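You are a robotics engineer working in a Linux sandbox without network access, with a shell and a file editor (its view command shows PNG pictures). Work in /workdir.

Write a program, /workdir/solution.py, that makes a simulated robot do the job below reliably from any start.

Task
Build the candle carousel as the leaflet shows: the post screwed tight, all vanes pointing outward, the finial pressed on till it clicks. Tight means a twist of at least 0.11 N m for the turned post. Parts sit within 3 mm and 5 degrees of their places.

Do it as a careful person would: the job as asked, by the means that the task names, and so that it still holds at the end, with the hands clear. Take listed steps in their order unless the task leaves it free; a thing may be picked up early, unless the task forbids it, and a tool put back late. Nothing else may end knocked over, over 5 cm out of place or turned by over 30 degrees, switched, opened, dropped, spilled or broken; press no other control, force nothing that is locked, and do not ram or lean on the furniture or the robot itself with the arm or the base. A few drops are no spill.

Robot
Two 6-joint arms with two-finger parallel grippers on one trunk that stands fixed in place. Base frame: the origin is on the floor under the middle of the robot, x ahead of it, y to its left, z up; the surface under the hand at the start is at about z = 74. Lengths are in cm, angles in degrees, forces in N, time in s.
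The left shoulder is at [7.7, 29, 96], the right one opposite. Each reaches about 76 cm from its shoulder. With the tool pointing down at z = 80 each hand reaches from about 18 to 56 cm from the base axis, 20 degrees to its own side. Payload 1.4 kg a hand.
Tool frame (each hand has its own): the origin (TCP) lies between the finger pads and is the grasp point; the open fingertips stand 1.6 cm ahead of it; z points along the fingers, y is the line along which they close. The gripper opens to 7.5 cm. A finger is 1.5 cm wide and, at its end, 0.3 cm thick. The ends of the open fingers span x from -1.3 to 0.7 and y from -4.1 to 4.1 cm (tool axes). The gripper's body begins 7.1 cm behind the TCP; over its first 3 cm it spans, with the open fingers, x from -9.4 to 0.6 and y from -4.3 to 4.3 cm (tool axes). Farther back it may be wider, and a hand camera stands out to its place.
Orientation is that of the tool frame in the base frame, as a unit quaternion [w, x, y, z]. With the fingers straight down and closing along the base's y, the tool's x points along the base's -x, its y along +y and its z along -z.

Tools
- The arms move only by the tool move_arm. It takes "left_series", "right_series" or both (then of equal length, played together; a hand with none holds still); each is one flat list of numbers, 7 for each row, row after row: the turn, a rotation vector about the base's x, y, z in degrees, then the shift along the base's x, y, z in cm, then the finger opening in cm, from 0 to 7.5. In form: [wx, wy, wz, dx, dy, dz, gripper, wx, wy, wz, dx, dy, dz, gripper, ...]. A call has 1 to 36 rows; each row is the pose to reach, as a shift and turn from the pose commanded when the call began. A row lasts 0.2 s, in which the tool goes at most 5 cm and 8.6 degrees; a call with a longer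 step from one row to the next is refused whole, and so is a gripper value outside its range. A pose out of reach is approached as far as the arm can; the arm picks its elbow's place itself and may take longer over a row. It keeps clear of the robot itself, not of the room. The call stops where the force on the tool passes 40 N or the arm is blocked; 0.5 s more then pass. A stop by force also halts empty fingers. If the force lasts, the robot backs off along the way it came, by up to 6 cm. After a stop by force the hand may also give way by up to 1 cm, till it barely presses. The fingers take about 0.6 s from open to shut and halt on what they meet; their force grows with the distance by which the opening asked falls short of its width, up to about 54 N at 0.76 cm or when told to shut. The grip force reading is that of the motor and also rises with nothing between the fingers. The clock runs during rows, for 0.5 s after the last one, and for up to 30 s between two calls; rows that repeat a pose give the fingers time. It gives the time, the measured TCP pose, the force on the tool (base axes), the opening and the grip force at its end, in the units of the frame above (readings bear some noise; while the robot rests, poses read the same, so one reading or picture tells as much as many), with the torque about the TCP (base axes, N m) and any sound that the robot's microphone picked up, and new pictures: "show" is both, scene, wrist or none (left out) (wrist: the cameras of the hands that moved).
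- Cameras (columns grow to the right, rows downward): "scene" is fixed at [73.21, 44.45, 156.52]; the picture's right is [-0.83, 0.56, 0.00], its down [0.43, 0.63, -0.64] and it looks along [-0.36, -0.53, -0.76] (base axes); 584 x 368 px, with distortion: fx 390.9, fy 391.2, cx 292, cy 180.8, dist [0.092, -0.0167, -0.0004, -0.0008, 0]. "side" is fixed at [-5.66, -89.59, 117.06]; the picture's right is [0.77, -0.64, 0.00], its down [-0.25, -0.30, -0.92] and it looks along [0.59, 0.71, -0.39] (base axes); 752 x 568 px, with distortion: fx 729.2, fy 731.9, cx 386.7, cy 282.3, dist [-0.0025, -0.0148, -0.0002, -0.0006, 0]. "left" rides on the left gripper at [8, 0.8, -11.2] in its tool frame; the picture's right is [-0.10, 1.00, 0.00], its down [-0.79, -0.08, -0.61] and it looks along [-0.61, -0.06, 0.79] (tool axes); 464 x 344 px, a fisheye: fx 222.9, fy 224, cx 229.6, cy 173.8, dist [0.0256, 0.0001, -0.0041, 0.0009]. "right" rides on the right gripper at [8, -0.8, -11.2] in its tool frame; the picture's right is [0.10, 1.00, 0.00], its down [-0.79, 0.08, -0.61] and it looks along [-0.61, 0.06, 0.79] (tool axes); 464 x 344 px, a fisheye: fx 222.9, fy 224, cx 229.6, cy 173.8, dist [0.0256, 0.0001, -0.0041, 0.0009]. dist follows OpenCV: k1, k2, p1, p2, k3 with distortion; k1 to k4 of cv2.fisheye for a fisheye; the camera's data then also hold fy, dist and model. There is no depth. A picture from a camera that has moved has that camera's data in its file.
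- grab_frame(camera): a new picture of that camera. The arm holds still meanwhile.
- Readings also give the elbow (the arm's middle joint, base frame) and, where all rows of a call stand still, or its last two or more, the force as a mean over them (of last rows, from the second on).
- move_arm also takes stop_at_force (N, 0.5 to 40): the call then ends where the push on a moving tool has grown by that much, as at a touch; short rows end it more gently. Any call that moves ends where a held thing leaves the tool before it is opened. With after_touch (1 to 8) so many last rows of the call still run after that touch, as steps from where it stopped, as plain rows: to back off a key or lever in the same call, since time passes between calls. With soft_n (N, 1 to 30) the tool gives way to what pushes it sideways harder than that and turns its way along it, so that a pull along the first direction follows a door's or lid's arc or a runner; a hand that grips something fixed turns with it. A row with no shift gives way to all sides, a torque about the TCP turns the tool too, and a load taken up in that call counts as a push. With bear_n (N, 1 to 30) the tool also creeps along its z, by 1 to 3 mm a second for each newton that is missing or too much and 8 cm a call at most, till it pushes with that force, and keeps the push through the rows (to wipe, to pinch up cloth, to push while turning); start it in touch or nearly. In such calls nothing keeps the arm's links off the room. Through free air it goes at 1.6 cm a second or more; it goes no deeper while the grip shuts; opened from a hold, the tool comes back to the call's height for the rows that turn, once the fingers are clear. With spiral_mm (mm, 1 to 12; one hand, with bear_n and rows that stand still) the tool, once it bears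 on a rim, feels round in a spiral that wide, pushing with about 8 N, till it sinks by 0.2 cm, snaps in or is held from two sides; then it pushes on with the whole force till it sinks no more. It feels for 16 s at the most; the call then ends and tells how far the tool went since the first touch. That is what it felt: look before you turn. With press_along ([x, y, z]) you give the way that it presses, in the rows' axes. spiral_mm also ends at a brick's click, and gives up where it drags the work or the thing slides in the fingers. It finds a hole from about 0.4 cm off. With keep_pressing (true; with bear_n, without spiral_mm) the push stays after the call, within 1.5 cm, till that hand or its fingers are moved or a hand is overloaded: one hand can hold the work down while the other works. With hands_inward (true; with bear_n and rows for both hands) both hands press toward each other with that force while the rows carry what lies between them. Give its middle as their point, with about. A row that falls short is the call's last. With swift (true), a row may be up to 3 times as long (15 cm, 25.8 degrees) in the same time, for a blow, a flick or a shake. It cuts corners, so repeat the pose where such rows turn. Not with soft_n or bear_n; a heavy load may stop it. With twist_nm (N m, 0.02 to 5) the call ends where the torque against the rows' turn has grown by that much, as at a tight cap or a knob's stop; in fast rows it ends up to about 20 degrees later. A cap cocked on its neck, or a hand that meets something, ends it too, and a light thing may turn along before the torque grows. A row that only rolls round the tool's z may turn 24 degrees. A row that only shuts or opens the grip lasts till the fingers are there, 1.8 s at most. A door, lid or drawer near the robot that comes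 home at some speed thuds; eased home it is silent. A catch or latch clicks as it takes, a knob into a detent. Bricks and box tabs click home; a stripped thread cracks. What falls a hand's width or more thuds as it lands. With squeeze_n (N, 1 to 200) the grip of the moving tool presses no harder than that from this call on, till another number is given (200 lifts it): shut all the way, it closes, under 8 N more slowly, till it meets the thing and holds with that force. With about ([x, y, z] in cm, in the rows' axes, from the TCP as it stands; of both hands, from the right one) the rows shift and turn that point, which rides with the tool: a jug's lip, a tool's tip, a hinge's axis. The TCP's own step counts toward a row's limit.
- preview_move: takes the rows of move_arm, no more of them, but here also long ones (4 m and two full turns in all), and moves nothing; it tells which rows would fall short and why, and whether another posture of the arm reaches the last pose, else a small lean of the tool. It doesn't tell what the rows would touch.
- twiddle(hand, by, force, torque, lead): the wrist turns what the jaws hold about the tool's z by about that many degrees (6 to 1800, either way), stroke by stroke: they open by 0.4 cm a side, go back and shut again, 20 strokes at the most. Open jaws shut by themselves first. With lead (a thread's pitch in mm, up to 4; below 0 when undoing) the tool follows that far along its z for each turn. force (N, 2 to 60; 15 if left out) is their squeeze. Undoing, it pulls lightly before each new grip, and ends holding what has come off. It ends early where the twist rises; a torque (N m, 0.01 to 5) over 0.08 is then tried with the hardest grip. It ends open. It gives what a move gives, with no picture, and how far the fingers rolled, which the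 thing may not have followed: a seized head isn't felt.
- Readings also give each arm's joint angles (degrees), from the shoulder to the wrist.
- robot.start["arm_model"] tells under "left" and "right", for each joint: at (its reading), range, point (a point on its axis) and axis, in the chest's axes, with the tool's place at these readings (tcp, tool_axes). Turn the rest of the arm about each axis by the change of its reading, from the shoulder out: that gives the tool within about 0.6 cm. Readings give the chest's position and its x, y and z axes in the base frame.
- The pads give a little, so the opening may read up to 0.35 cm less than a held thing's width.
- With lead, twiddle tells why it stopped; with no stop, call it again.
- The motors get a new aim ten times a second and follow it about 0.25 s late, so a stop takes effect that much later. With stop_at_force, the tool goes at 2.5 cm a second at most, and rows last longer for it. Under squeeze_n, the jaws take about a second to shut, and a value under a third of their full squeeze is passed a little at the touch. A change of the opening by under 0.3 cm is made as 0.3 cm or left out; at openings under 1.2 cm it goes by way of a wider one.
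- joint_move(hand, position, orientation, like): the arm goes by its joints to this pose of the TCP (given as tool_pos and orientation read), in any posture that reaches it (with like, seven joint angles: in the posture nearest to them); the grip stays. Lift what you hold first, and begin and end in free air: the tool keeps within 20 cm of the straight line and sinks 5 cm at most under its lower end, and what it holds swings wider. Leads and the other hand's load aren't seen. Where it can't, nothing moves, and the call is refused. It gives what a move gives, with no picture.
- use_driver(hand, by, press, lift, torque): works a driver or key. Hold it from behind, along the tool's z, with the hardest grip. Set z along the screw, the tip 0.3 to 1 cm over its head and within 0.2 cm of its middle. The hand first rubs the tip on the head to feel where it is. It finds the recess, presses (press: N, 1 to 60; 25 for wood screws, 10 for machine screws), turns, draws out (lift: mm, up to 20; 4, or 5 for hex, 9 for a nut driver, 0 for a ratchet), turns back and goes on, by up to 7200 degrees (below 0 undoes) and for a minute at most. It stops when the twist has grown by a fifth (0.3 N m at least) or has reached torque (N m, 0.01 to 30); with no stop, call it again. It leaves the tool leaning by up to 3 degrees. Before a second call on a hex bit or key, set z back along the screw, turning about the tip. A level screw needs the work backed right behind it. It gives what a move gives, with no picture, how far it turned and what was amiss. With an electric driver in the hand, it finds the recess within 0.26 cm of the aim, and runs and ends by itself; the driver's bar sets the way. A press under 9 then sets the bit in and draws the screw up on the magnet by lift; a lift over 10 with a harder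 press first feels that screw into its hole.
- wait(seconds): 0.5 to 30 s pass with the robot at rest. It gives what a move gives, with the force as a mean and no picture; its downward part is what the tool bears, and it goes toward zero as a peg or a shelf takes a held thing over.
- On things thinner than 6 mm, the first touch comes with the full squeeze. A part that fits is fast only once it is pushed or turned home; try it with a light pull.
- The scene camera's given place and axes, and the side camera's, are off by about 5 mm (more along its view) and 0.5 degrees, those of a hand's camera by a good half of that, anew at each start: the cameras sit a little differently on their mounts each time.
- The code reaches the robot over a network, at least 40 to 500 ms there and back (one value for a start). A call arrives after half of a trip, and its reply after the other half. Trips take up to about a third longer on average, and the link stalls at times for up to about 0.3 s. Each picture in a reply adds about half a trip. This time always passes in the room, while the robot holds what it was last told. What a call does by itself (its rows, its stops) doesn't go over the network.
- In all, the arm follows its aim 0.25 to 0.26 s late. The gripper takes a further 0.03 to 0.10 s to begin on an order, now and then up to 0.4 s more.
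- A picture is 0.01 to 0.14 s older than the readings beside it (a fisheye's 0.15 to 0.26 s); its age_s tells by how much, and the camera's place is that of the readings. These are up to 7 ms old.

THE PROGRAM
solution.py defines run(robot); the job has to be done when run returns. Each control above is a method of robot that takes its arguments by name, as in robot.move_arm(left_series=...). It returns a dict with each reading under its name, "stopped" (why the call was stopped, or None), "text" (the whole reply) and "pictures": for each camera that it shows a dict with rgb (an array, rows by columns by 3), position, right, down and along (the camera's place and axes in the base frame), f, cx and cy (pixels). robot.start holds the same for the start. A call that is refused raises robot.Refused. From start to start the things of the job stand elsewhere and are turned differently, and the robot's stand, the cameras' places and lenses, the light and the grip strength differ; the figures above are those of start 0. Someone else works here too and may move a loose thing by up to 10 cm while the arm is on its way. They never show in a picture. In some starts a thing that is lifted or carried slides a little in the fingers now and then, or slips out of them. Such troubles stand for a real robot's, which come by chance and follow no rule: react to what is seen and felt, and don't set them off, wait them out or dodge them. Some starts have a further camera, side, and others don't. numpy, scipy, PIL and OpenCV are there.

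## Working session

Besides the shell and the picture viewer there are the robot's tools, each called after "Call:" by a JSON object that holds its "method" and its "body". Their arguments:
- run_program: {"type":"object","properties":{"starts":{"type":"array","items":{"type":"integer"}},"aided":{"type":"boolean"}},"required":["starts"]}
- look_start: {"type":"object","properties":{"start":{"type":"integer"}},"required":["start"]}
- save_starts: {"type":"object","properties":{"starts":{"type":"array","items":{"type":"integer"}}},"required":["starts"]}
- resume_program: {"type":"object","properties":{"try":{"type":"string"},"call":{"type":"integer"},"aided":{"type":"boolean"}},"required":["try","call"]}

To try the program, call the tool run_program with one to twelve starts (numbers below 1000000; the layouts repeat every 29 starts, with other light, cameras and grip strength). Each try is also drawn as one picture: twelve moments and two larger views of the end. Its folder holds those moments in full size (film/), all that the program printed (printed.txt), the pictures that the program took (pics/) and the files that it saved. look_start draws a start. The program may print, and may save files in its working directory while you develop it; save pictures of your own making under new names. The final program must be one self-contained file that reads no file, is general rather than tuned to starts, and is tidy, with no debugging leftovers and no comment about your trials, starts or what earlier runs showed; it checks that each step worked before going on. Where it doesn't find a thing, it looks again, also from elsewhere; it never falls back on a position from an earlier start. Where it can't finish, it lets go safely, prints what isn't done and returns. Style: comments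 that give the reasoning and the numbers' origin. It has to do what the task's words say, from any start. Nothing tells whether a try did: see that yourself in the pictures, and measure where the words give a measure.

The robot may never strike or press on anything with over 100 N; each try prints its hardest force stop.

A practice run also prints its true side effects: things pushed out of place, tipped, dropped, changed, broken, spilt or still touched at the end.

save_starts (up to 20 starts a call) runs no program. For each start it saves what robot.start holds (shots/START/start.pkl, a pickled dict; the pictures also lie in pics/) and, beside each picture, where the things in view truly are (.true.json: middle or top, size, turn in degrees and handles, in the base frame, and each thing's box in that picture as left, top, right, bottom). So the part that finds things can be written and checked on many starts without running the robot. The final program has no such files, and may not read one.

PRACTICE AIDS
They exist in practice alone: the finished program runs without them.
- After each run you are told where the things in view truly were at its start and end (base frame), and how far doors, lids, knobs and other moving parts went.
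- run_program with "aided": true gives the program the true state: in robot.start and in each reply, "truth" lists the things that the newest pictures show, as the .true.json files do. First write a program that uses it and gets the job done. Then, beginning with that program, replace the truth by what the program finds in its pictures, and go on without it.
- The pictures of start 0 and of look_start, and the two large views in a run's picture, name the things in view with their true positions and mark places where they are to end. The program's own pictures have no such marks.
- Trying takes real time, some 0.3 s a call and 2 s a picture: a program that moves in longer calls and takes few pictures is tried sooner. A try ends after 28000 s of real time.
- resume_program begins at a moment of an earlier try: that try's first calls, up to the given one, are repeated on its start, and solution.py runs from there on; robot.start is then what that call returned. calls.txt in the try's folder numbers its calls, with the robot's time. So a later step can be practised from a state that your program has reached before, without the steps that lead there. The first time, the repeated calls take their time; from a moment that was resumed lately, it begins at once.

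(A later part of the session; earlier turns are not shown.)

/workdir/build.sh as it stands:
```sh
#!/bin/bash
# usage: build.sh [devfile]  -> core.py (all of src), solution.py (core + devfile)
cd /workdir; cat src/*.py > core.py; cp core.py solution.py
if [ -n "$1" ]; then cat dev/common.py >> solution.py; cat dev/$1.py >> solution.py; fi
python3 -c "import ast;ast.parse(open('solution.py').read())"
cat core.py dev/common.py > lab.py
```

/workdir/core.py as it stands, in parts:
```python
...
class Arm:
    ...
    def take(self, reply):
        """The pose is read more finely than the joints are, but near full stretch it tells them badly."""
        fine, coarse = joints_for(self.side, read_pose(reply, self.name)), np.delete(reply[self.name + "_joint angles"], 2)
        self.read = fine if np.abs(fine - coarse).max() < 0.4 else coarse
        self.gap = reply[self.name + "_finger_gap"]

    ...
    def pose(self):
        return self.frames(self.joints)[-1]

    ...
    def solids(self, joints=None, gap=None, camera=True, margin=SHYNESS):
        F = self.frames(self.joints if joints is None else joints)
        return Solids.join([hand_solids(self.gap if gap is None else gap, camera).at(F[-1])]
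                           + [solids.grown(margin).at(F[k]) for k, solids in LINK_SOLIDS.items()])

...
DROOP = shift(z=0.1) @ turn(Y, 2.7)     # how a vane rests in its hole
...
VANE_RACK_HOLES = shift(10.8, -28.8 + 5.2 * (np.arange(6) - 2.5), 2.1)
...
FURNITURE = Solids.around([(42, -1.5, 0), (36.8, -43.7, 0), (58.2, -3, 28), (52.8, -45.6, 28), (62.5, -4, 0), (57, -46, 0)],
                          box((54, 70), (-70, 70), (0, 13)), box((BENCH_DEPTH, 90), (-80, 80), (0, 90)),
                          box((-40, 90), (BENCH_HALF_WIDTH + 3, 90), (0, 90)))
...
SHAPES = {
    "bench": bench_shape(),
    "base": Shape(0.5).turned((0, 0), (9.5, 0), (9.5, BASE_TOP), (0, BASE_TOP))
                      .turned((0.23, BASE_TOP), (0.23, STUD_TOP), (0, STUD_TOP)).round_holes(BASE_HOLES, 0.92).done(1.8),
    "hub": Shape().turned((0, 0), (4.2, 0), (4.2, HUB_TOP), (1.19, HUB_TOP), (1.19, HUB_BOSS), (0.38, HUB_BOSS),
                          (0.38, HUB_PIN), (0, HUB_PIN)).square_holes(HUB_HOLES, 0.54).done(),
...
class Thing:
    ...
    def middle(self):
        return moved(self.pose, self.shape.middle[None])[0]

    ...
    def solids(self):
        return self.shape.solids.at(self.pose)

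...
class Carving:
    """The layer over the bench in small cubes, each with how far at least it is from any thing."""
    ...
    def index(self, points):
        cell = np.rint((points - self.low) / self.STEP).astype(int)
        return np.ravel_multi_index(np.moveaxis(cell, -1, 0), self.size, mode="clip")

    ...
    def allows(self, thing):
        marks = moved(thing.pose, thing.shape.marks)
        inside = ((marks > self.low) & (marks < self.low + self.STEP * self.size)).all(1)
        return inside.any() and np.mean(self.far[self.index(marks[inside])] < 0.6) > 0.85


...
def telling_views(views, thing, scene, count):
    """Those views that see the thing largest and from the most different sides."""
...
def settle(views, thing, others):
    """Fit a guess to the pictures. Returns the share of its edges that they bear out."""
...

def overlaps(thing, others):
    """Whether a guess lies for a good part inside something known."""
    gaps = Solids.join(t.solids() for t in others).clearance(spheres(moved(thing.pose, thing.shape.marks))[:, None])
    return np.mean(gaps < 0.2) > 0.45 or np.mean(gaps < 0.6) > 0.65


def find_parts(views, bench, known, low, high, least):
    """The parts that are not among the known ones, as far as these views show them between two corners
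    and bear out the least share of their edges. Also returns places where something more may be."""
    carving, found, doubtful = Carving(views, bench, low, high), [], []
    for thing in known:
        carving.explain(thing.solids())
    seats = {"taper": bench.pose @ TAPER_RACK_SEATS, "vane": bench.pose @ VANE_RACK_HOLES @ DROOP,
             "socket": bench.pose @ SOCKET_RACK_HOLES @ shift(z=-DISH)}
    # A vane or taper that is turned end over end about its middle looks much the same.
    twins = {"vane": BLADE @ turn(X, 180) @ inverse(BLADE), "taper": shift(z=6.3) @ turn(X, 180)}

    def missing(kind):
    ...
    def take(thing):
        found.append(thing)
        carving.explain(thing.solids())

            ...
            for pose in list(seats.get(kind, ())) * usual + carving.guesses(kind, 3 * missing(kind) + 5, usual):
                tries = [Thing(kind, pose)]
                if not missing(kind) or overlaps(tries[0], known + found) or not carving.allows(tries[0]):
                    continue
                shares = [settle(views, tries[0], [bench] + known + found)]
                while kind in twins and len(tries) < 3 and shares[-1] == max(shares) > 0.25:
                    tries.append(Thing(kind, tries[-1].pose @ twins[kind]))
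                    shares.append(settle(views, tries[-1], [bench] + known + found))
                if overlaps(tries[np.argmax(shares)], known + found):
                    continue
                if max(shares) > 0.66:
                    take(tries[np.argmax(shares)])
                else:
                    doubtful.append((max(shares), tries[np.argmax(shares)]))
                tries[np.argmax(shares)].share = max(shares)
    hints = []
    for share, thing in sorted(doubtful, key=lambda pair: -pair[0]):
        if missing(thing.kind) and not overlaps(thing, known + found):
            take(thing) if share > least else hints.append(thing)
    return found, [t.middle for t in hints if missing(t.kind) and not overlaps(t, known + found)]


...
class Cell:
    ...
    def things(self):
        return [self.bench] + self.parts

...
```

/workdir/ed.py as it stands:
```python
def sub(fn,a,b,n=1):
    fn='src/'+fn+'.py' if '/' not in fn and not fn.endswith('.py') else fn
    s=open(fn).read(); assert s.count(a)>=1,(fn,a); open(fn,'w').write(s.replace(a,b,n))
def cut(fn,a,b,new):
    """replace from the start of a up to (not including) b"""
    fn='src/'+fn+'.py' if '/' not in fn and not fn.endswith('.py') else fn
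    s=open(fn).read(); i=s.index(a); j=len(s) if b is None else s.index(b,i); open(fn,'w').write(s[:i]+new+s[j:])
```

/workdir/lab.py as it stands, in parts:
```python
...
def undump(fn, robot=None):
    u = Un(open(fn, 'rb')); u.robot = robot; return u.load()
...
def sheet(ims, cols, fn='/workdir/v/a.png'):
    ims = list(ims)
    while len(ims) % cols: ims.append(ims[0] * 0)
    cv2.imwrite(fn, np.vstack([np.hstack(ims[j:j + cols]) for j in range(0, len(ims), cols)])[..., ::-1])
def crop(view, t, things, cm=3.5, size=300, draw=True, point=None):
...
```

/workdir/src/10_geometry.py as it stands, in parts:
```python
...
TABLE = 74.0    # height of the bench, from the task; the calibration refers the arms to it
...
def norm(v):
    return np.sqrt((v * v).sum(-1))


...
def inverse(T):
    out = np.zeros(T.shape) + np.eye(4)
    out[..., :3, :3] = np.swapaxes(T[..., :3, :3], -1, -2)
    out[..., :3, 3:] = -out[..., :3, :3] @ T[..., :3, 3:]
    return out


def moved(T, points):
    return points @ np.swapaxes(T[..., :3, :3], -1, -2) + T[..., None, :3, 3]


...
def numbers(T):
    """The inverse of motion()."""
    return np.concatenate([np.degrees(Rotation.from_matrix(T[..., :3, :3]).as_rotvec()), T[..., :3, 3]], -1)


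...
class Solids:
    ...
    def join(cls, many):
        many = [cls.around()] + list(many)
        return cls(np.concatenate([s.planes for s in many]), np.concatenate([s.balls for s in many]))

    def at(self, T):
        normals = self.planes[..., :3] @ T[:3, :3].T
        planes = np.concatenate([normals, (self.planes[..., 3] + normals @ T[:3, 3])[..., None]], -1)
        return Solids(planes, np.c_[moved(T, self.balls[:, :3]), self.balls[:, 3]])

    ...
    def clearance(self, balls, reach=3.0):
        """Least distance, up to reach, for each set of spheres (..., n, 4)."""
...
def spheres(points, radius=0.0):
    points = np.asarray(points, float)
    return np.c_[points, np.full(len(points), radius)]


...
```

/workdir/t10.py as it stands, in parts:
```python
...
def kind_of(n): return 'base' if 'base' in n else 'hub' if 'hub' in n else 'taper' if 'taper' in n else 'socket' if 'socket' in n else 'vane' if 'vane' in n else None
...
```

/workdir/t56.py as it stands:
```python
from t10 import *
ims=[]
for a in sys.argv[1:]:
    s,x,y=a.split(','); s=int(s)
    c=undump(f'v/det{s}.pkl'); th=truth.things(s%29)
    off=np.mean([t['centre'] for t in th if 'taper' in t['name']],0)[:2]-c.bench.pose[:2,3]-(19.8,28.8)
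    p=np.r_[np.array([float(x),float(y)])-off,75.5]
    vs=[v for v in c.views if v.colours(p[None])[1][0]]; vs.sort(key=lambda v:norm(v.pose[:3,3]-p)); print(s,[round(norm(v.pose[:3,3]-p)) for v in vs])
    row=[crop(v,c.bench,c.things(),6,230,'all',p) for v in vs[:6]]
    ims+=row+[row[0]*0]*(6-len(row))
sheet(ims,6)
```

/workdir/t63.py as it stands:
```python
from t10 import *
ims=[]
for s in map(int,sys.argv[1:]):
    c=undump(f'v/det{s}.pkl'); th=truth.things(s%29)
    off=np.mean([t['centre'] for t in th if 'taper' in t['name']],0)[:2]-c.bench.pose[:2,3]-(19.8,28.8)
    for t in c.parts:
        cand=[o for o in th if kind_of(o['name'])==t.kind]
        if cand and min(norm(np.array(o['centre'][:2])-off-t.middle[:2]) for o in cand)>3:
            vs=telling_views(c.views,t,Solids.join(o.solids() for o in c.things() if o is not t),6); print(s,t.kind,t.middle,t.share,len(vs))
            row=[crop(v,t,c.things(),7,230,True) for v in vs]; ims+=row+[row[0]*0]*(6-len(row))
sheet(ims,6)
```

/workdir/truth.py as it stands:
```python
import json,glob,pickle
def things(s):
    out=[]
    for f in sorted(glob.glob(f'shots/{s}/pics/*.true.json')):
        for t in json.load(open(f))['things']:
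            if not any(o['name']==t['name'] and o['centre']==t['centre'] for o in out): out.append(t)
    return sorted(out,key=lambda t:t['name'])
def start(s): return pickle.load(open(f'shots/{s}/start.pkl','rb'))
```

```bash
cd /workdir && cat src/80_hands.py src/90_job.py
```

```text
# ---------------------------------------------------------------------------------------------
# Handling: choosing grasps, picking parts up and putting them down.
# ---------------------------------------------------------------------------------------------

BACK_OFF, LIFT = 3.5, 3.0       # cm from which a hand comes to a part, and a part to its place
ABSENT = 0.33                   # a thing that is there shows 0.6 to 0.9 of its edges; chance gives 0.2
EMPTY = 0.07                    # the fingers' gap with nothing between; a vane's blade reads 0.13
HOP = 2.5                       # what speaks against putting a part down on the way (see rate)


def below(share, limit):
    return share is not None and share < limit


class Lost(Failed):
    """A part is not where it was thought to be."""

    def __init__(self, part):
        super().__init__(f"the {part.kind} is not where it was")
        self.part = part


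class Blocked(Failed):
    """No hand can get at a part."""

    def __init__(self, part):
        super().__init__(f"no way was found to take the {part.kind}")
        self.part = part


class Hands(Survey):
    site = None     # where the carousel is built

    # ----- planning -----

    def wheel(self):
        """The vanes in the hub. Plans for the next one leave them out, as they can be spun aside."""
        return [t for t in self.parts if t.kind == "vane" and t.host]

    def rate(self, arm, poses, grasps, which, scene, rise=LIFT, slew=0):
        """What speaks against holding a part at each of its poses (..., 4, 4) in each of the grasps:
        joints near their ends and little room. Infinite where the hand can't get there and away."""
        tools = slewed(poses[..., None, :, :] @ grasps.poses[which], slew)
        shape, tools = tools.shape[:-2], tools.reshape(-1, 4, 4)
        opening = np.broadcast_to(grasps.opening_for(which, slew), shape).ravel()
        cost, k = np.zeros(len(tools)), np.arange(len(tools))
        for up, back, least, weight in ((0, 0, 0.08, 0.1), (0, BACK_OFF, 0.4, 0.2), (rise, 0, 0.2, 0.2),
                                        (rise / 2, 0, 0.08, 0.05), (0, BACK_OFF / 2, 0.08, 0.05)):
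            joints = arm.solve(shift(z=up) @ tools[k] @ shift(z=-back))
            spare = spare_range(joints)
            k, joints, spare = k[spare > 0], joints[spare > 0], spare[spare > 0]
            room = self.room(arm, joints, scene, opening[k]) if len(k) else spare
            cost[k] += 0.9 / (spare + 2) + weight / np.maximum(room, least)
            k = k[room > least]
        # A hand that leans over to the other's side is in the way of that one's camera.
        out, across = np.full(len(tools), np.inf), -arm.side * (tools[:, 1, :3] @ [-4.4, 0, -12])
        out[k] = (cost + 0.04 * np.maximum(across + 3, 0))[k]
        return out.reshape(shape)

    def rests(self, part, scene):
        """Poses in which the part could be put down, each in all the turns that look the same."""
        ways = [] if part.kind == "vane" else [ROUND]
        if part.kind in LIES:
            flips = turn(Z, [0] if part.kind == "vane" else [0, 180])
            ways += [yaw @ LIES[part.kind] @ flips for yaw in turn(Z, np.arange(0, 360, 20) + self.random.uniform(0, 20))]
        points = self.bench_points(1.5, 0.0)
        local = moved(inverse(self.bench.pose), points)
        free = np.minimum(scene.clearance(spheres(points + UP)[:, None], 8), local[:, 0] + 1.5)
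        free = np.minimum(free, norm(points - self.site) - (12 if part.kind != "base" else -np.inf))
        nearest, out = KDTree(points[:, :2]), []
        for way in ways:
            middle = moved(way[0], part.shape.middle[None])[0] * (1, 1, 0)
            off, k = nearest.query(points[:, None, :2] + (moved(way[0], part.shape.marks[:16]) - middle)[:, :2])
            slack = (free[k] - off).min(1) - 1.2
            for arm in self.arms:       # with room round it, and about 39 cm out, where the hand is most nimble
                worth = np.minimum(slack, 3) - np.abs(norm(points[:, :2] - (6, 30 * arm.side)) - 39) / 4
                worth = np.where(slack > 0, worth + self.random.uniform(0, part.tries, len(points)), -np.inf)
                for _ in range(3 if len(ways) > 1 and len(way) < 3 else 5):
                    if worth.max() > -6:
                        spot = points[np.argmax(worth)]
                        out.append(shift(*(spot - middle)) @ way)
                        worth[norm(points - spot) < 8] = -np.inf
        return out

    def picks(self, part, slew=0, without=()):
        """What speaks against each arm's taking the part, in each of its turns, in each grasp."""
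        grasps, scene = GRASPS[part.kind], self.obstacles(but=[part] * (not slew) + list(without))
        return grasps.cost + [self.rate(arm, part.pose @ grasps.turns, grasps, slice(None), scene, LIFT, slew)
                              for arm in self.arms]

    def choose(self, part, seats, rise, clear_site=False):
        """How to go on with a loose part: how to take it (see pick), and where to put it down first
        (None if it can go straight to a seat)."""
        grasps, scene = GRASPS[part.kind], self.obstacles(but=[part])
        every, fitting = np.arange(len(grasps.cost)), np.flatnonzero(grasps.fits)
        if part.kind not in ("vane", "base", "hub") and part.tilt > 3:     # so that the pads can close level
            part.pose, part.anchor = frame(-UP, part.pose[:3, 2], part.pose[:3, 3]), None
        picks = self.picks(part)
        finish = np.full((2, len(every)), np.inf)
        at_seat = self.obstacles(but=[part] + self.wheel()) if part.kind == "vane" else scene
        finish[:, fitting] = [self.rate(arm, seats, grasps, fitting, at_seat, rise).min(0) for arm in self.arms]
        onward, spot = finish + (np.inf if clear_site else 0), np.full(finish.shape, -1)
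        if (picks.min(1) + onward).min() > (HOP + 3 if part.kind != "base" else 99):
            rests = self.rests(part, scene)
            first = np.cumsum([0] + [len(r) for r in rests[:-1]])
            at = np.array([np.minimum.reduceat(self.rate(arm, np.concatenate(rests), grasps, every, scene), first)
                           for arm in self.arms])
            later = finish if np.isfinite(finish).any() else np.where(grasps.fits, 0, np.inf)[None]
            for _ in range(3):      # the least still to come from each rest, over up to three more picks
                rest_cost = (at + grasps.cost + later[:, None]).min((0, 2)) + HOP
                via = at + rest_cost[:, None]
                later = np.minimum(later, via.min(1))
            spot = np.where(via.min(1) < onward, via.argmin(1), -1)
            onward = np.minimum(onward, via.min(1))
        # A far part that lies crosswise is taken askew, which only does for moving it.
        for slews in ((0,), (15, -15), (30, -30), (45, -45))[:1 if part.tilt < 20 or part.kind == "base" else 4]:
            if slews[0]:
                onward, spot = via.min(1), via.argmin(1)
            total = np.array([self.picks(part, slew) if slew else picks for slew in slews]) + onward[:, None]
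            total += self.random.uniform(0, 1.5 * part.tries, total.shape)      # after a failure, try another way
            if np.isfinite(total.min()):
                s, a, k, g = np.unravel_index(np.argmin(total), total.shape)
                return (self.arms[a], g, grasps.turns[k], slews[s]), None if spot[a, g] < 0 else rests[spot[a, g]]
        raise Blocked(part)

    # ----- looking closely -----

    def match(self, views, doubts, reaches, guesses=()):
        """Fit the things in doubts, and the cameras, to the views. Returns for each thing how well the
        pictures bear it out, or None if they show too little of it."""
        marks = [t for t in self.things() if t not in doubts and (t.in_hand is None or any(v.arm.held is t for v in views))
                 and min(norm(t.middle - v.pose[:3, 3]) for v in views) < 30 + t.shape.size]

        def state():
            return [(v, "slip", v.slip) for v in views] + [(t, name, getattr(t, name)) for t in self.parts
                                                           for name in ("pose", "seat", "in_hand", "anchor")]

        def fitted(start, doubts, reaches):
            for entry in start:
                setattr(*entry)
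            adjust(views, doubts, self.things(), reaches, marks)
            scene = Solids.join(t.solids() for t in self.things())
            shares = {t: support(views, t, scene) for t in doubts}
            worth = sum(share * min(count, 60) for share, count in shares.values())
            return worth, {t: share if count > 12 else None for t, (share, count) in shares.items()}, state()

        before = state()
        worth, shares, after = fitted(before, doubts, reaches)
        worst = min(doubts, key=lambda t: 1 if shares[t] is None else shares[t])
        if below(shares[worst], 0.55):      # it may have spun, slid or been nudged beyond the fit's reach
            fitted(before, doubts, ())
            loose = {**doubts, worst: worst.doubt}
            best = max((fitted(before + change, loose, (9, 6, 3, 2)) for change in worst.other_guesses() + list(guesses)),
                       key=lambda result: result[0], default=(0,))
            trace("guessed", worst.kind, round(shares[worst], 2), round(worth), round(best[0]))
            if best[0] > worth + 5:
                worth, shares, after = best
        fitted(after, doubts, ())
        return shares

    def look(self, arms, doubts, reaches=(7, 5, 3, 2), guesses=()):
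        """Take a picture with each of these hands, match it, and correct the hand's place by it."""
        self.views = [self.snap(arm) for arm in arms]
        shares = self.match(self.views, doubts, reaches, guesses)
        for view in self.views:
            view.arm.fix = view.pose @ inverse(view.model) @ view.fix
        return shares

    def expect(self, arms, doubts, reaches=(7, 5, 3, 2), guesses=()):
        """Look, and raise Lost for a thing that plainly isn't there."""
        before = {t: (t.pose, t.seat) for t in doubts}
        shares = self.look(arms, doubts, reaches, guesses)
        trace("look", " ".join(f"{t.kind} {shares[t] and round(shares[t], 2)} {np.round(t.pose[:3, 3] - before[t][0][:3, 3], 2)}" for t in doubts))
        for t, share in shares.items():
            if below(share, ABSENT):
                shot(self, t, 6)
                t.pose, t.seat = before[t]
                carry_along(self.parts)
                raise Lost(t)
        return shares

    # ----- picking and placing -----

    def set_grip(self, arm, opening, **options):
        arm.grip = float(np.clip(opening, 0, 7.5))
        return self.send(arm, np.array([arm.aim] * 3), **options)

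    def shut(self, arm, squeeze):
        """Under a set squeeze the jaws take a second, which is two such calls."""
        for _ in range(2):
            with suppress(Stopped):     # the pads may slip off an edge as they close; the opening will tell
                self.set_grip(arm, 0, squeeze_n=squeeze)

    def reach(self, arm, T, opening=None, but=()):
        """Bring the tool to a pose by a free way, with the other arm out of it."""
        arm.fix = np.eye(4)
        if opening is not None:
            arm.grip = arm.gap = opening
        goal = arm.solve(T)
        if spare_range(goal) < -3:
            raise Failed(f"the {arm.name} arm can't reach that far")
        other = self.other(arm)
        if other.held is None and other.solids().clearance(arm.spheres(goal), 9) < 8:
            self.rest(other)
        if not self.travel(arm, goal, but):
            self.rest(other)
            if not self.travel(arm, goal, but):
                raise Failed(f"the {arm.name} arm has no free way")

    def close_on(self, arm, tool, squeeze):
        self.glide(arm, tool, 0.3)
        miss = self.trim(arm, tool, FINGERTIP * UP, (2, 2, 2, 0.13, 0.13, 0.11), 3)
        self.shut(arm, squeeze)
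        trace("closed", round(miss, 1), arm.gap, numbers(inverse(tool) @ arm.pose))

    def pick(self, part, arm, grasp, twist, slew):
        grasps = GRASPS[part.kind]
        hold, opening = twist @ grasps.poses[grasp], grasps.opening_for(grasp, slew)
        trace("pick", part.kind, arm.name, grasp, slew, np.round(part.middle, 1), round(angle((part.pose @ hold)[:3, 2], -UP)))
        self.reach(arm, slewed(part.pose @ hold, slew) @ shift(z=-BACK_OFF), opening)
        self.expect([arm], {part: part.doubt / 2})
        self.glide(arm, slewed(part.pose @ hold, slew) @ shift(z=-1.2))
        self.expect([arm], {part: part.doubt / 4}, (4, 3, 2))
        self.close_on(arm, slewed(part.pose @ hold, slew), grasps.squeeze)
        if not -0.4 < arm.gap - grasps.width[grasp] < 0.25 or arm.gap < EMPTY:
            self.let_go(arm, opening)
            raise Lost(part)
        # The pads square the part up and centre it; in their plane it stays where it lay.
        slid = numbers(inverse(arm.pose) @ slewed(part.pose @ hold, slew)) * (0, 1, 0, 1, 0, 1)
        arm.held, arm.grasp, arm.grasp_spoilt = part, grasp, False
        part.in_hand = part.anchor = motion(slid) @ inverse(hold)
        askew = [inverse(slewed(arm.pose, left)) @ arm.pose @ part.in_hand for left in np.linspace(0, slew, 1 + abs(slew) // 8)[1:]]
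        self.glide(arm, shift(z=LIFT) @ arm.pose)
        self.expect([arm], {part: CARRIED}, guesses=[[(part, "in_hand", T), (part, "anchor", T)] for T in askew])

    def let_go(self, arm, opening, away=BACK_OFF):
        """Open and draw back along the fingers."""
        if arm.held is not None:
            arm.held.in_hand = arm.held.anchor = None
            arm.held = None
        self.set_grip(arm, opening)
        for back in np.arange(away, 0.9, -1):
            if spare_range(arm.solve(arm.pose @ shift(z=-back))) > -4:
                return self.glide(arm, arm.pose @ shift(z=-back))

    def best_of(self, arm, poses, rise):
        """That one of the held part's possible poses which suits the arm best, as it now holds it."""
        part, grasps = arm.held, GRASPS[arm.held.kind]
        as_held = Grasps([(inverse(part.in_hand), grasps.width[arm.grasp], grasps.slack[arm.grasp], 0, True)], 0)
        scene = self.obstacles(but=[part])
        cost = self.rate(arm, poses, as_held, [0], scene, rise)[:, 0]
        if not np.isfinite(cost.min()):     # it sits a little otherwise than planned
            joints = arm.solve(poses @ as_held.poses[0])
            cost = np.where(spare_range(joints) > -3, 0, np.inf)
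            cost[cost == 0] = -self.room(arm, joints[cost == 0], scene, as_held.opening[0])
            if cost.min() > 0.15:
                raise Failed(f"the {part.kind} can't be brought to its place as it is held")
        return int(np.argmin(cost))

    def put_down(self, arm, poses):
        part = arm.held
        pose = poses[self.best_of(arm, poses, LIFT)]
        trace("put", part.kind, np.round(pose[:3, 3], 1), round(angle(pose[:3, 2], UP)))
< truncated lines 266-287 >
...ut=[part])))
        try:
            self.best_of(arm, poses, LIFT)
        except Failed:
            held = shift(*-part.middle) @ part.pose
            held = shift(z=TABLE - moved(held, part.shape.points)[:, 2].min()) @ held
            spots = np.unique(np.round(moved(poses, part.shape.middle[None])[:, 0, :2]), axis=0)
            poses = (shift(*spots.T)[:, None] @ ROUND @ held).reshape(-1, 4, 4)
        self.put_down(arm, poses)

    def fetch(self, part, seats, rise, make_ready=None):
        """Get the part into a hand in a grasp that can take it to one of the seats. Returns the arm.
        make_ready(arm, grasp) is called while both hands are still free."""
        for arm in self.arms:
            if arm.held is part:
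                return arm
            if arm.held is not None:
                self.set_down(arm)
        for _ in range(5):
            take, rest = self.choose(part, seats, rise)
            if rest is None and make_ready:
                make_ready(*take[:2])
            self.pick(part, *take)
            if rest is None:
                return take[0]
            self.put_down(take[0], rest)
        raise Failed(f"the {part.kind} could not be turned the right way")


# ---------------------------------------------------------------------------------------------
# The job, in the leaflet's order.
# ---------------------------------------------------------------------------------------------

ORDER = ("post", "socket", "taper", "hub", "vane", "finial")


class Job(Fitter):
    base_set = post_tight = holes_known = checked = False
    unsure = False      # whether what is built has to be looked over before going on
    current = None      # the part in work
    blocked = None      # a part that no hand could get at

    def choose_site(self):
        """Between the racks, where both hands reach and one can stand upright over the post."""
        points = moved(self.bench.pose, box(np.arange(7, 22, 0.5), np.arange(-12, 12, 0.5), (0,)))
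        points = points[self.bench.solids().clearance(spheres(points + UP)[:, None], 15) > 10.3]
        near, far = np.sort(cdist(points[:, :2], [(6, 30), (6, -30)])).T
        overhang = np.maximum(10.5 - moved(inverse(self.bench.pose), points)[:, 0], 0)
        cost = np.maximum(near - 42, 0) + 0.15 * np.abs(far - 44) + 0.3 * overhang + np.maximum(33 - points[:, 0], 0)
        self.site = points[np.argmin(cost)]

    def seats_at_site(self, kind):
        """The poses in which a part of this kind may come to sit, before the base is there."""
        hub = BASE_TOP + POST_SHOULDER
        seat = {"base": shift(), "post": shift(z=BASE_TOP), "socket": BASE_HOLES @ shift(z=-DISH),
                "taper": BASE_HOLES @ shift(z=CUP_FLOOR - DISH), "hub": shift(z=hub), "vane": shift(z=hub) @ HUB_HOLES,
                "finial": shift(z=hub + HUB_BOSS)}[kind]
        return shift(*self.site) @ (seat[..., None, :, :] @ ROUND).reshape(-1, 4, 4)

    def set_base(self):
        """Clear the site, and bring the base there by its stud."""
        self.current, seats = self.the("base"), self.seats_at_site("base")
        in_the_way = [t for t in self.parts if t.kind != "base" and norm((moved(t.pose, t.shape.marks) - self.site)[:, :2]).min() < 12]
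        if in_the_way and self.current.in_hand is None:
            part = min(in_the_way, key=lambda t: (t.tries, -t.middle[2]))
            return self.move_aside(part, self.seats_at_site(part.kind))
        self.put_down(self.fetch(self.current, seats, LIFT), seats)
        self.base_set = True

    def find_holes(self):
        """The base may have turned along as the post came tight."""
        base = self.the("base")
        points, known = moved(base.pose, circle(BASE_HOLES[0, :2, 3] @ unit([1, 1]), BASE_TOP + 0.1, 12)), np.zeros((12, 3, 3))
        eyes = [arm for arm in self.arms if self.viewpoint(arm, points, known, (16, 26), self.the("post").solids())]
        if not eyes:
            raise Failed("no view of the base's holes")
        self.look(eyes, {base: STANDING})
        turn_to_holes(self.views, base)
        self.expect(eyes, {base: STANDING / 2})
        self.holes_known = True

    def places(self, kind):
        """The free places for a part of this kind, each as a host and a seat in that."""
        if kind == "vane":
            return [(self.the("hub"), seat) for seat in self.free_holes(self.the("hub"))]
        if kind == "socket":
            places = [(self.the("base"), hole @ shift(z=-DISH)) for hole in self.free_holes(self.the("base"))]
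        else:
            host, height = {"post": ("base", BASE_TOP), "taper": ("socket", CUP_FLOOR), "hub": ("post", POST_SHOULDER),
                            "finial": ("hub", HUB_BOSS)}[kind]
            places = [(t, shift(z=height)) for t in self.parts
                      if t.kind == host and not any(p.host is t and p.kind == kind for p in self.parts)]
        return [(host, seat @ turned) for host, seat in places for turned in ROUND]

    def fit(self, part):
        self.current, rise = part, ENTRY[part.kind] + HOVER

        def poses():
            return np.array([host.pose @ seat for host, seat in self.places(part.kind)])

        if part.kind == "vane":
            arm = self.fetch(part, self.the("hub").pose @ ROUND @ HUB_HOLES[0], rise, self.spin_for)
        else:
            arm = self.fetch(part, poses(), rise)
        host, seat = self.places(part.kind)[self.best_of(arm, poses(), rise)]
        self.clicked = False
        self.enter(arm, host, seat)
        if part.kind == "post":
            seat = seat @ shift(z=THREAD)
        for push in (3, 9, 15) if part.kind == "finial" else (3,):
            if not self.clicked:
                self.sink(arm, host, seat, push)
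        self.leave(arm, host, seat)

    def tighten(self, post):
        self.current, post.anchor = post, None
        self.screw(post)
        post.seat = post.anchor = shift(z=BASE_TOP)
        carry_along(self.parts)
        self.post_tight = True

    # ----- checking, and getting over mishaps -----

    def built(self):
        return [t for t in self.parts if t.line()[-1].kind == "base"]

    def turns(self):
        """Guesses at the turn of the base and hub: their holes on dark spots, which leaves 4 or 6 ways."""
        guesses = []
        for thing in (t for t in self.built() if t.kind in ("base", "hub")):
            probe = Thing(thing.kind, thing.pose)
            turn_to_holes(self.views, probe)
            name, pose = ("seat", inverse(thing.host.pose) @ probe.pose) if thing.host else ("pose", probe.pose)
            guesses += [[(thing, name, pose @ turn(Z, yaw))] for yaw in range(0, 360, 60 if thing.host else 90)]
        return guesses

    def find_base(self):
        """The base has been moved; what is fitted to it has gone along."""
        base = self.the("base")
        was = base.pose
        base.pose = shift(z=-TABLE) @ was       # out of the way of the search
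        carry_along(self.parts)
        self.parts.remove(base)
        try:
            self.recover(was[:3, 3])
            was = self.the("base").pose
            self.parts.remove(self.the("base"))
        finally:
            base.pose = was
            self.parts.append(base)
            carry_along(self.parts)
        if self.the("post").host:
            self.site = base.pose[:3, 3]
        self.base_set &= norm(base.pose[:3, 3] - self.site) < 2 and base.tilt < 1

    def inspect(self):
        """Look what is built over from all sides. A part that isn't seen in its place counts as loose
        again, if it is found elsewhere."""
        for _ in range(2):
            built, self.views = self.built(), []
            points = np.vstack([moved(t.pose, spread(t.shape.halo, 12 if t.kind == "base" else 3)) for t in built])
            self.sweep(points, np.zeros((len(points), 3, 3)), 3, (18, 30))
            if not self.views:
                raise Failed("no view of the carousel")
            for _ in range(2):
                shares = self.match(self.views, {t: t.doubt for t in built}, (9, 6, 4, 3, 2), self.turns())
            trace("inspect", [(t.kind, shares[t] and round(shares[t], 2)) for t in built])
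            if not below(shares[self.the("base")], 0.45):
                break
            self.find_base()
        gone = [t for t in built if any(below(shares[h], ABSENT) for h in t.line()
                                        if h.kind != "base" and not (h.kind == "post" and self.post_tight))]
        self.parts = [t for t in self.parts if t not in gone]
        with suppress(Failed):
            self.recover(self.the("base").middle)
        for thing in gone:
            if thing.kind in self.missing() and thing.host in self.parts + gone:
                self.parts.append(thing)
        self.unsure = False

    def forget(self, part):
        """A part isn't where it was thought to be."""
        if part.host or part.kind == "base":
            self.unsure = True
        elif part in self.parts:
            self.parts.remove(part)
            self.last_seen = part.middle

    def regroup(self, failure):
        """Get the hands out of what they were doing, and note what has to be found again."""
        part, lost = self.current, failure.part if isinstance(failure, Lost) else None
        self.current = None
        if part is not None:
            part.tries += 1
        if lost is not None and lost.in_hand is None:
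            self.forget(lost)
        self.unsure |= self.base_set and any(norm((a.pose[:3, 3] - self.site)[:2]) < 13 for a in self.arms)
        for arm in self.arms:
            held = arm.held
            if held is not None:
                self.shut(arm, GRASPS[held.kind].squeeze)
                if arm.gap < EMPTY:
                    held.in_hand = held.anchor = arm.held = None
                    if held.kind == "base":
                        held.pose = frame(held.pose[:3, 0], UP, np.r_[held.pose[:2, 3], TABLE])
                    self.forget(held)
                elif held is lost or held.tries % 2 == 0 or not self.base_set or not GRASPS[held.kind].fits[arm.grasp]:
                    arm.grasp_spoilt = held.kind != "base"
            if arm.held is not None:
                with suppress(Failed):
                    self.glide(arm, shift(z=LIFT) @ arm.pose, 0.3)
            elif arm.grip == 0 or arm.gap > EMPTY and self.room(arm, arm.joints[None], self.obstacles(arm))[0] < 0.8:
                self.let_go(arm, arm.gap + 1.2 * (arm.grip == 0))
        if isinstance(failure, Blocked):
            self.blocked = failure.part

    def unblock(self, part):
        """If loose parts close by keep the hands from a part, move away the one that does so most."""
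        points = spheres(moved(part.pose, part.shape.marks))
        near = sorted((t for t in self.loose() if t is not part and t.solids().clearance(points, 15) < 14),
                      key=lambda t: t.solids().clearance(points, 15) + 3 * t.tries)

        def ways(without):
            return sum(np.isfinite(self.picks(part, slew, without)).sum() for slew in (0, 30, -30)[:1 if part.tilt < 20 else 3])

        if near and ways(near) > ways([]):
            neighbour = max(near[:4], key=lambda t: ways([t]) / (1 + 9 * t.tries))
            self.move_aside(neighbour, self.seats_at_site(neighbour.kind))

    # ----- the whole -----

    def loose(self):
        return [t for kind in ORDER for t in self.parts if t.kind == kind and not t.host]

    def step(self):
        """Do the next thing that isn't done. Tells whether there was one."""
        self.current, loose = None, self.loose()
        spoilt = [arm for arm in self.arms if arm.held is not None and arm.grasp_spoilt]
        adrift = [arm for arm in self.arms if arm.adrift]
        if adrift:
            self.renew_aim(adrift[0])
        elif self.site is None:
            self.survey()
            self.choose_site()
        elif self.missing():
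            self.recover(self.last_seen)
        elif self.unsure and self.the("base").in_hand is None:
            self.inspect()
        elif spoilt:
            self.current = spoilt[0].held
            self.set_down(spoilt[0])
        elif self.blocked:
            part, self.blocked = self.blocked, None
            self.unblock(part)
        elif not self.base_set:
            self.set_base()
        elif self.the("post").host and not self.post_tight:
            self.tighten(self.the("post"))
        elif self.post_tight and not self.holes_known:
            self.find_holes()
        elif loose:     # of its kind: one in a hand or on the carousel, else the least troublesome, else the topmost
            self.fit(min((t for t in loose if t.kind == loose[0].kind), key=lambda t: (
                t.in_hand is None, t.tries - 2 * (norm((t.middle - self.site)[:2]) < 10), -t.middle[2])))
        elif not self.clicked:
            self.current = self.the("finial")
            self.press(self.current)
        elif not self.checked:
            self.inspect()
            self.checked = not self.loose()
        else:
            return False
        return True

    def work(self):
        """Go through the steps. Returns None when all is done, else the failure that ended it."""
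        failure, failures = None, []
        while len(failures) < 40 and failures[-8:].count(str(failure)) < 7:
            try:
                if failure:
                    self.regroup(failure)
                while self.step():
                    save_step(self)
                return None
            except (Failed, self.robot.Refused, ValueError) as error:
                failure = error
                failures.append(str(error))
                print("Setback:", error)
                trace_failure(self, error)
        return failure

    def stand_clear(self):
        """Put down whatever is held, and take both hands away."""
        with suppress(Failed):
            self.regroup(None)
        for arm in self.arms:
            if arm.held is not None and arm.held.kind != "base":
                with suppress(Failed):
                    self.set_down(arm)
            if arm.held is not None:
                with suppress(Failed):
                    self.glide(arm, shift(z=TABLE - moved(arm.held.pose, arm.held.shape.points)[:, 2].min()) @ arm.pose)
                with suppress(Failed):
                    self.let_go(arm, arm.gap + 1.5)
        for arm in self.arms * 2:       # twice, as one may be in the other's way
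            with suppress(Failed):
                self.rest(arm)


def run(robot):
    job = Job(robot)
    failure = job.work()
    job.stand_clear()
    if failure is None:
        return print("The carousel is built.")
    undone = [t.kind for t in job.loose()] + job.missing()
    undone += ["screwing the post tight"] * (not job.post_tight) + ["the finial's click"] * (not job.clicked)
    print(f"Gave up because {failure}. Not done: {', '.join(undone) or 'the last check'}.")
```

```bash
cd /workdir && cat > t64.py <<'E'
from t10 import *
for s in map(int,sys.argv[1:]):
    c=undump(f'v/det{s}.pkl'); th=truth.things(s%29)
    off=np.mean([t['centre'] for t in th if 'taper' in t['name']],0)[:2]-c.bench.pose[:2,3]-(19.8,28.8)
    out=[]
    for t in c.parts:
        cand=[o for o in th if kind_of(o['name'])==t.kind]
        false=cand and min(norm(np.array(o['centre'][:2])-off-t.middle[:2]) for o in cand)>3
        m=spheres(moved(t.pose,t.shape.marks))[:,None]
        g=Solids.join(o.solids() for o in c.things() if o is not t).clearance(m); f=FURNITURE.at(c.bench.pose).clearance(m)
        low=moved(t.pose,t.shape.points)[:,2].min()-TABLE
        seated=t.tilt<12 and low>0.2
        if false or (not seated and (g.min()<-0.1 or abs(low)>0.15 or f.min()<2)): out.append(f"{'FALSE ' if false else ''}{t.kind} g{g.min():.2f} f{f.min():.1f} low{low:.2f} t{t.tilt:.0f}")
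    print(s,' | '.join(out))
E
export OMP_NUM_THREADS=1; ./build.sh full; python t64.py 0 1 2 3 4 5 6 7 8 9 10 11 13 15 16
```

```text
0 vane g3.00 f2.0 low-0.09 t80
1 base g3.00 f1.0 low-0.01 t0
2 vane g2.26 f3.0 low-0.17 t81
3 vane g3.00 f3.0 low-0.20 t82 | post g1.43 f3.0 low-0.18 t95
4 post g2.64 f3.0 low-1.05 t88
5 FALSE vane g-0.69 f3.0 low0.01 t6
6 
7 post g3.00 f3.0 low-0.18 t95 | finial g3.00 f1.9 low-0.05 t100
8 FALSE vane g-1.03 f3.0 low-0.35 t112Traceback (most recent call last):
  File "/workdir/t64.py", line 3, in <module>
    c=undump(f'v/det{s}.pkl'); th=truth.things(s%29)
  File "/workdir/lab.py", line 2534, in undump
    u = Un(open(fn, 'rb')); u.robot = robot; return u.load()
           ~~~~^^^^^^^^^^
FileNotFoundError: [Errno 2] No such file or directory: 'v/det9.pkl'
```

```bash
cd /workdir && cat > /tmp/e.py <<'E'
from ed import *
cut('55_search','def overlaps(thing, others):','def find_parts(','''def overlaps(thing, others):
    """Whether a guess lies for a good part inside something known."""
    gaps = Solids.join(t.solids() for t in others).clearance(spheres(moved(thing.pose, thing.shape.marks))[:, None])
    return np.mean(gaps < 0.2) > 0.45 or np.mean(gaps < 0.6) > 0.65


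def can_rest(thing, bench, others, seats):
    """Whether a part could be where it was fitted: in a rack's seat, or on something and in nothing."""
    if any(norm(thing.pose[:3, 3] - seat[:3, 3]) < 0.7 for seat in seats):
        return True
    points = moved(thing.pose, thing.shape.marks)
    gap = Solids.join(t.solids() for t in [bench] + others).clearance(spheres(points))
    height = points[moved(inverse(bench.pose), points)[:, 0] > 0, 2].min(initial=np.inf) - TABLE
    return -0.5 < min(gap, height) < 0.7 and FURNITURE.at(bench.pose).clearance(spheres(points)) > -0.5


''')
sub('55_search','''                if overlaps(tries[np.argmax(shares)], known + found):
                    continue
                if max(shares) > 0.66:
                    take(tries[np.argmax(shares)])
                else:
                    doubtful.append((max(shares), tries[np.argmax(shares)]))
                tries[np.argmax(shares)].share = max(shares)
''','''                best = tries[np.argmax(shares)]
                best.share = max(shares)
                if not overlaps(best, known + found) and can_rest(best, bench, known + found, seats.get(kind, ())):
                    take(best) if max(shares) > 0.66 else doubtful.append((max(shares), best))
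''')
E
python /tmp/e.py; ./build.sh full; export OMP_NUM_THREADS=1; (python t10.py 4 5 8 9 10 11 > /tmp/a.txt 2>&1 &) ; python t10.py 13 15 16 2 6 7; sleep 45; cat /tmp/a.txt
```

```text
13 17 t 60 pos0.65t95 van0.49 MISSING wooden vane[40.2, -26.9, 76.4] [[49.0, 9.0, 76.0], [55.0, -47.0, 77.0], [38.0, -25.0, 78.0]]
15 18 t 43 pos0.67t95 
16 18 t 35 pos0.66t95 
2 17 t 64 pos0.66t89 MISSING wooden vane[62.4, -47.6, 75.3] [[35.0, -46.0, 77.0], [45.0, 31.0, 78.0], [42.0, -24.0, 75.0]]
6 18 t 17 pos0.68t94 
7 18 t 31 pos0.65t95 
4 18 t 55 pos0.63t88 
5 17 t 47 pos0.66t95 van0.57 MISSING wooden vane[70.7, -35.6, 75.3] [[65.0, 31.0, 77.0], [79.0, -9.0, 76.0], [47.0, -12.0, 78.0]]
8 17 t 51 pos0.70t94 soc0.58!d0.3t0/6 MISSING wooden vane[45.2, -21.9, 76.4] [[72.0, 30.0, 76.0], [69.0, 33.0, 77.0], [63.0, 32.0, 76.0]]
9 18 t 16 pos0.67t95 
10 17 t 55 pos0.71t95 MISSING brass candle socket[49.9, 13.7, 75.8] [[50.0, 13.0, 76.0], [50.0, 13.0, 76.0], [49.0, 13.0, 76.0]]
11 17 t 61 van0.52!d38.4t115/82 MISSING wooden vane[70.6, -54.3, 75.3] [[32.0, 24.0, 75.0], [32.0, 24.0, 75.0], [36.0, 24.0, 77.0]]
```

```bash
cd /workdir && export OMP_NUM_THREADS=1; python t63.py 11; cp v/a.png v/b.png; python t56.py 13,40.2,-26.9 8,45.2,-21.9 10,49.9,13.7; python - <<'E'
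import cv2,numpy as np
a=cv2.imread('v/a.png'); b=cv2.imread('v/b.png'); cv2.imwrite('v/a.png',np.vstack([b,a]))
E
```

```text
11 vane [76.42 -6.67 75.43] 0.5229109585960902 6
13 [28, 33, 41, 41, 43, 46, 51, 53, 53, 56, 69, 72, 87]
8 [32, 33, 34, 38, 41, 43, 44, 45, 46, 49, 52, 57, 60, 61, 74]
10 [28, 31, 31, 33, 35, 36, 37, 44, 49, 55, 58, 62, 68, 74, 77, 79, 81]
```

View /workdir/v/a.png

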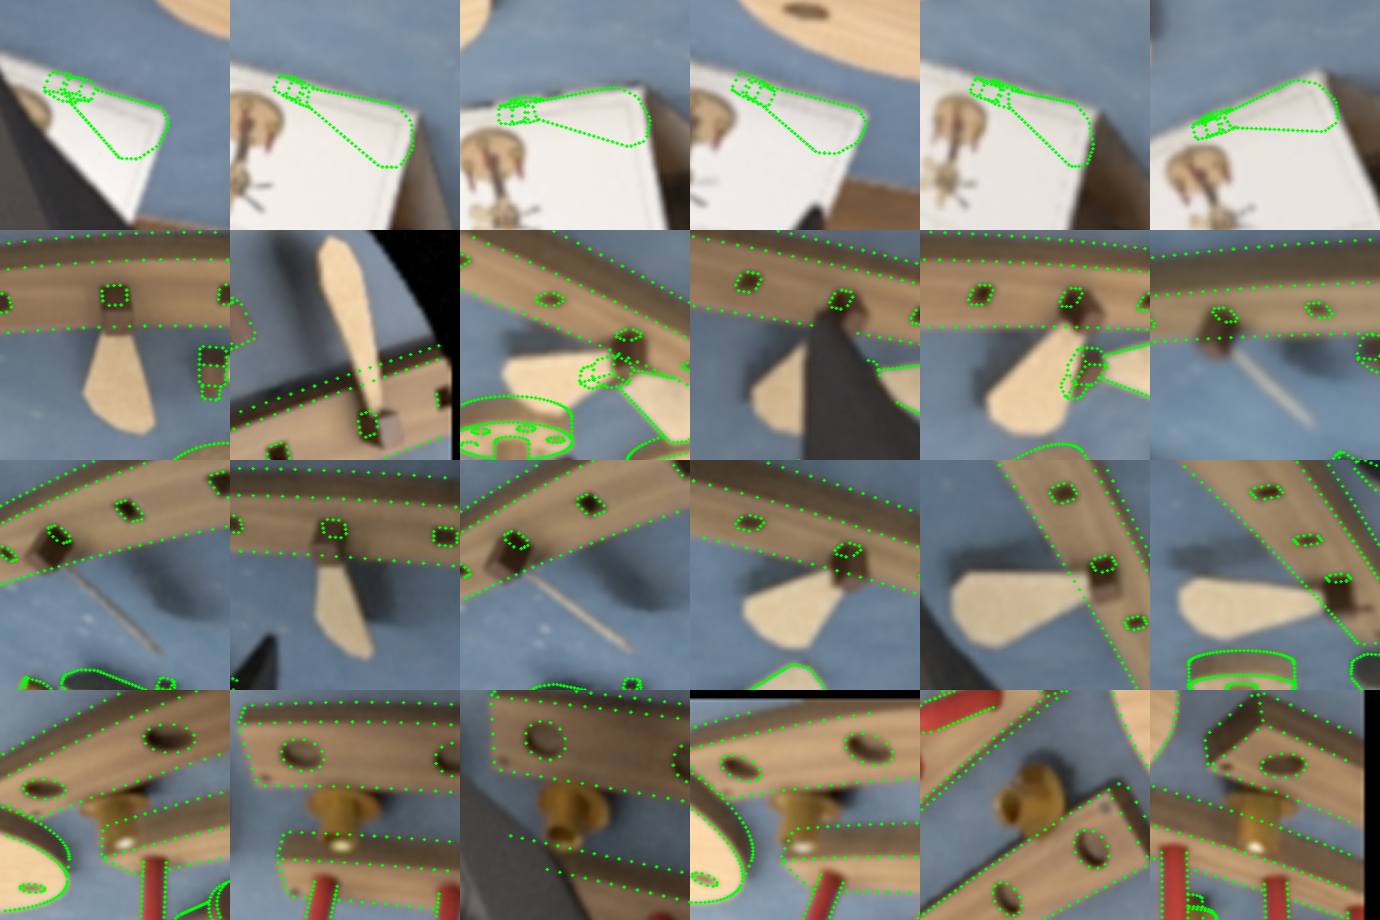

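```bash
cd /workdir && cat > t65.py <<'E'
from t10 import *
ims=[]
for s,k in ((13,None),(8,None)):
    c=undump(f'v/det{s}.pkl'); b=c.bench.pose[:2,3]
    car=Carving(c.views,c.bench,b+(-9,-64),b+(55,64))
    for T in c.bench.pose@VANE_RACK_HOLES@DROOP:
        t=Thing('vane',T)
        if not car.allows(t): continue
        o=[p for p in c.parts if norm(p.middle-t.middle)>1.5]
        ov=overlaps(t,o); sh=settle(c.views,t,[c.bench]+o); print(s,T[:3,3],ov,round(sh,2),numbers(inverse(T)@t.pose),overlaps(t,o))
        vs=telling_views(c.views,t,c.bench.solids(),6); ims+=[crop(v,t,c.things()+[t],7,230,True) for v in vs]
    print([ (round(np.mean(car.far[car.index(moved(T,SHAPES['vane'].marks))]<0.6),2)) for T in c.bench.pose@VANE_RACK_HOLES@DROOP])
    print([(np.round(t.middle,1).tolist(),round(t.tilt),round(t.share,2)) for t in c.parts if t.kind=='vane'])
if ims: sheet(ims,6)
c=undump('v/det11.pkl'); print(c.bench.pose[:3,3], [ (moved(inverse(c.bench.pose),t.middle[None])) for t in c.parts if t.share<.55])
E
export OMP_NUM_THREADS=1; python t65.py; python - <<'E'
import truth
for s in range(29):
    print(s,[(t['name'],t['centre'],t.get('turn') or t.get('yaw')) for t in truth.things(s) if 'leaflet' in t['name'] or 'sheet' in t['name'] or 'card' in t['name']], end='; ') if s in (0,11) else None
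print(set(t['name'] for t in truth.things(0)))
E
```

```text
13 [ 36.29 -16.44  76.2 ] False 0.16 [ 8.09  1.42 -1.3  -1.02  0.41  0.42] False
[np.float64(0.55), np.float64(0.55), np.float64(0.55), np.float64(0.62), np.float64(0.57), np.float64(0.9)]
[([42.3, -17.8, 75.2], 83, np.float64(0.75)), ([36.7, -46.8, 75.3], 81, np.float64(0.73)), ([30.1, -18.5, 75.2], 82, np.float64(0.78)), ([58.4, -33.0, 75.2], 82, np.float64(0.69)), ([56.3, -48.5, 75.0], 80, np.float64(0.49))]
[np.float64(0.5), np.float64(0.55), np.float64(0.52), np.float64(0.72), np.float64(0.55), np.float64(0.55)]
[([42.1, 1.0, 75.2], 83, np.float64(0.82)), ([36.0, -27.3, 75.3], 82, np.float64(0.71)), ([61.9, -13.9, 75.2], 81, np.float64(0.71)), ([35.8, -15.5, 75.3], 82, np.float64(0.74)), ([56.1, -32.6, 75.1], 82, np.float64(0.69))]
[ 30.02 -11.05  74.  ] [array([[46.42,  4.21,  1.43]])]
0 []; 11 []; {'vane hub', 'brass candle socket', 'small red taper', 'round carousel base', 'wooden vane'}
```

```bash
cd /workdir && cat > t65.py <<'E'
from t10 import *
ims=[]
for s,k in ((13,3),(8,3)):
    c=undump(f'v/det{s}.pkl'); b=c.bench.pose[:2,3]
    print([ (o['centre'],o['tilt']) for o in truth.things(s) if 'wooden' in o['name'] and o['tilt']<30])
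    car=Carving(c.views,c.bench,b+(-9,-64),b+(55,64))
    T=(c.bench.pose@VANE_RACK_HOLES@DROOP)[k]
    t=Thing('vane',T); m=moved(T,t.shape.marks); print(np.c_[t.shape.marks,car.far[car.index(m)]][car.far[car.index(m)]>.6].T)
    vs=telling_views(c.views,t,c.bench.solids(),6); ims+=[crop(v,t,c.things()+[t],7,230,True) for v in vs]
    o=c.parts
    ov=overlaps(t,o); sh=settle(c.views,t,[c.bench]+o); print(s,T[:3,3],ov,round(sh,2),numbers(inverse(T)@t.pose),overlaps(t,o))
    ims+=[crop(v,t,c.things()+[t],7,230,True) for v in vs]
sheet(ims,6)
E
export OMP_NUM_THREADS=1; python t65.py
```

```text
[([40.2, -26.9, 76.4], 2)]
[[ 8.22  5.25  6.14  7.32  7.62  4.67  6.43  8.02  4.37  7.03  8.02  7.82  5.55  3.78  5.84]
 [ 0.07 -1.42  1.72 -1.4   1.38  1.39 -1.78 -0.58 -1.22  1.52  0.68 -1.19  1.48  1.19 -1.65]
 [ 0.99 -0.15  1.77 -0.14  1.56  1.56 -0.15  0.36 -0.03  1.88  1.13  0.22  1.86  1.44 -0.07]
 [ 1.77  2.    2.5   2.44  1.52  1.91  2.63  1.81  1.29  1.82  1.39  1.84  2.99  1.08  2.78]]
13 [ 36.4  -26.84  76.2 ] False 0.83 [-2.1  -1.07 -0.17 -0.   -0.03  0.04] False
[([45.2, -21.9, 76.4], 2)]
[[ 8.22  6.14  7.32  7.62  6.43  8.02  4.37  7.03  8.02  7.82  5.55]
 [ 0.07  1.72 -1.4   1.38 -1.78 -0.58 -1.22  1.52  0.68 -1.19  1.48]
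 [ 0.99  1.77 -0.14  1.56 -0.15  0.36 -0.03  1.88  1.13  0.22  1.86]
 [ 1.74  1.36  1.39  1.77  0.85  1.98  0.6   1.76  1.8   1.63  1.03]]
8 [ 42.11 -21.91  76.2 ] False 0.81 [-0.76 -0.67  0.03  0.01  0.01  0.03] False
```

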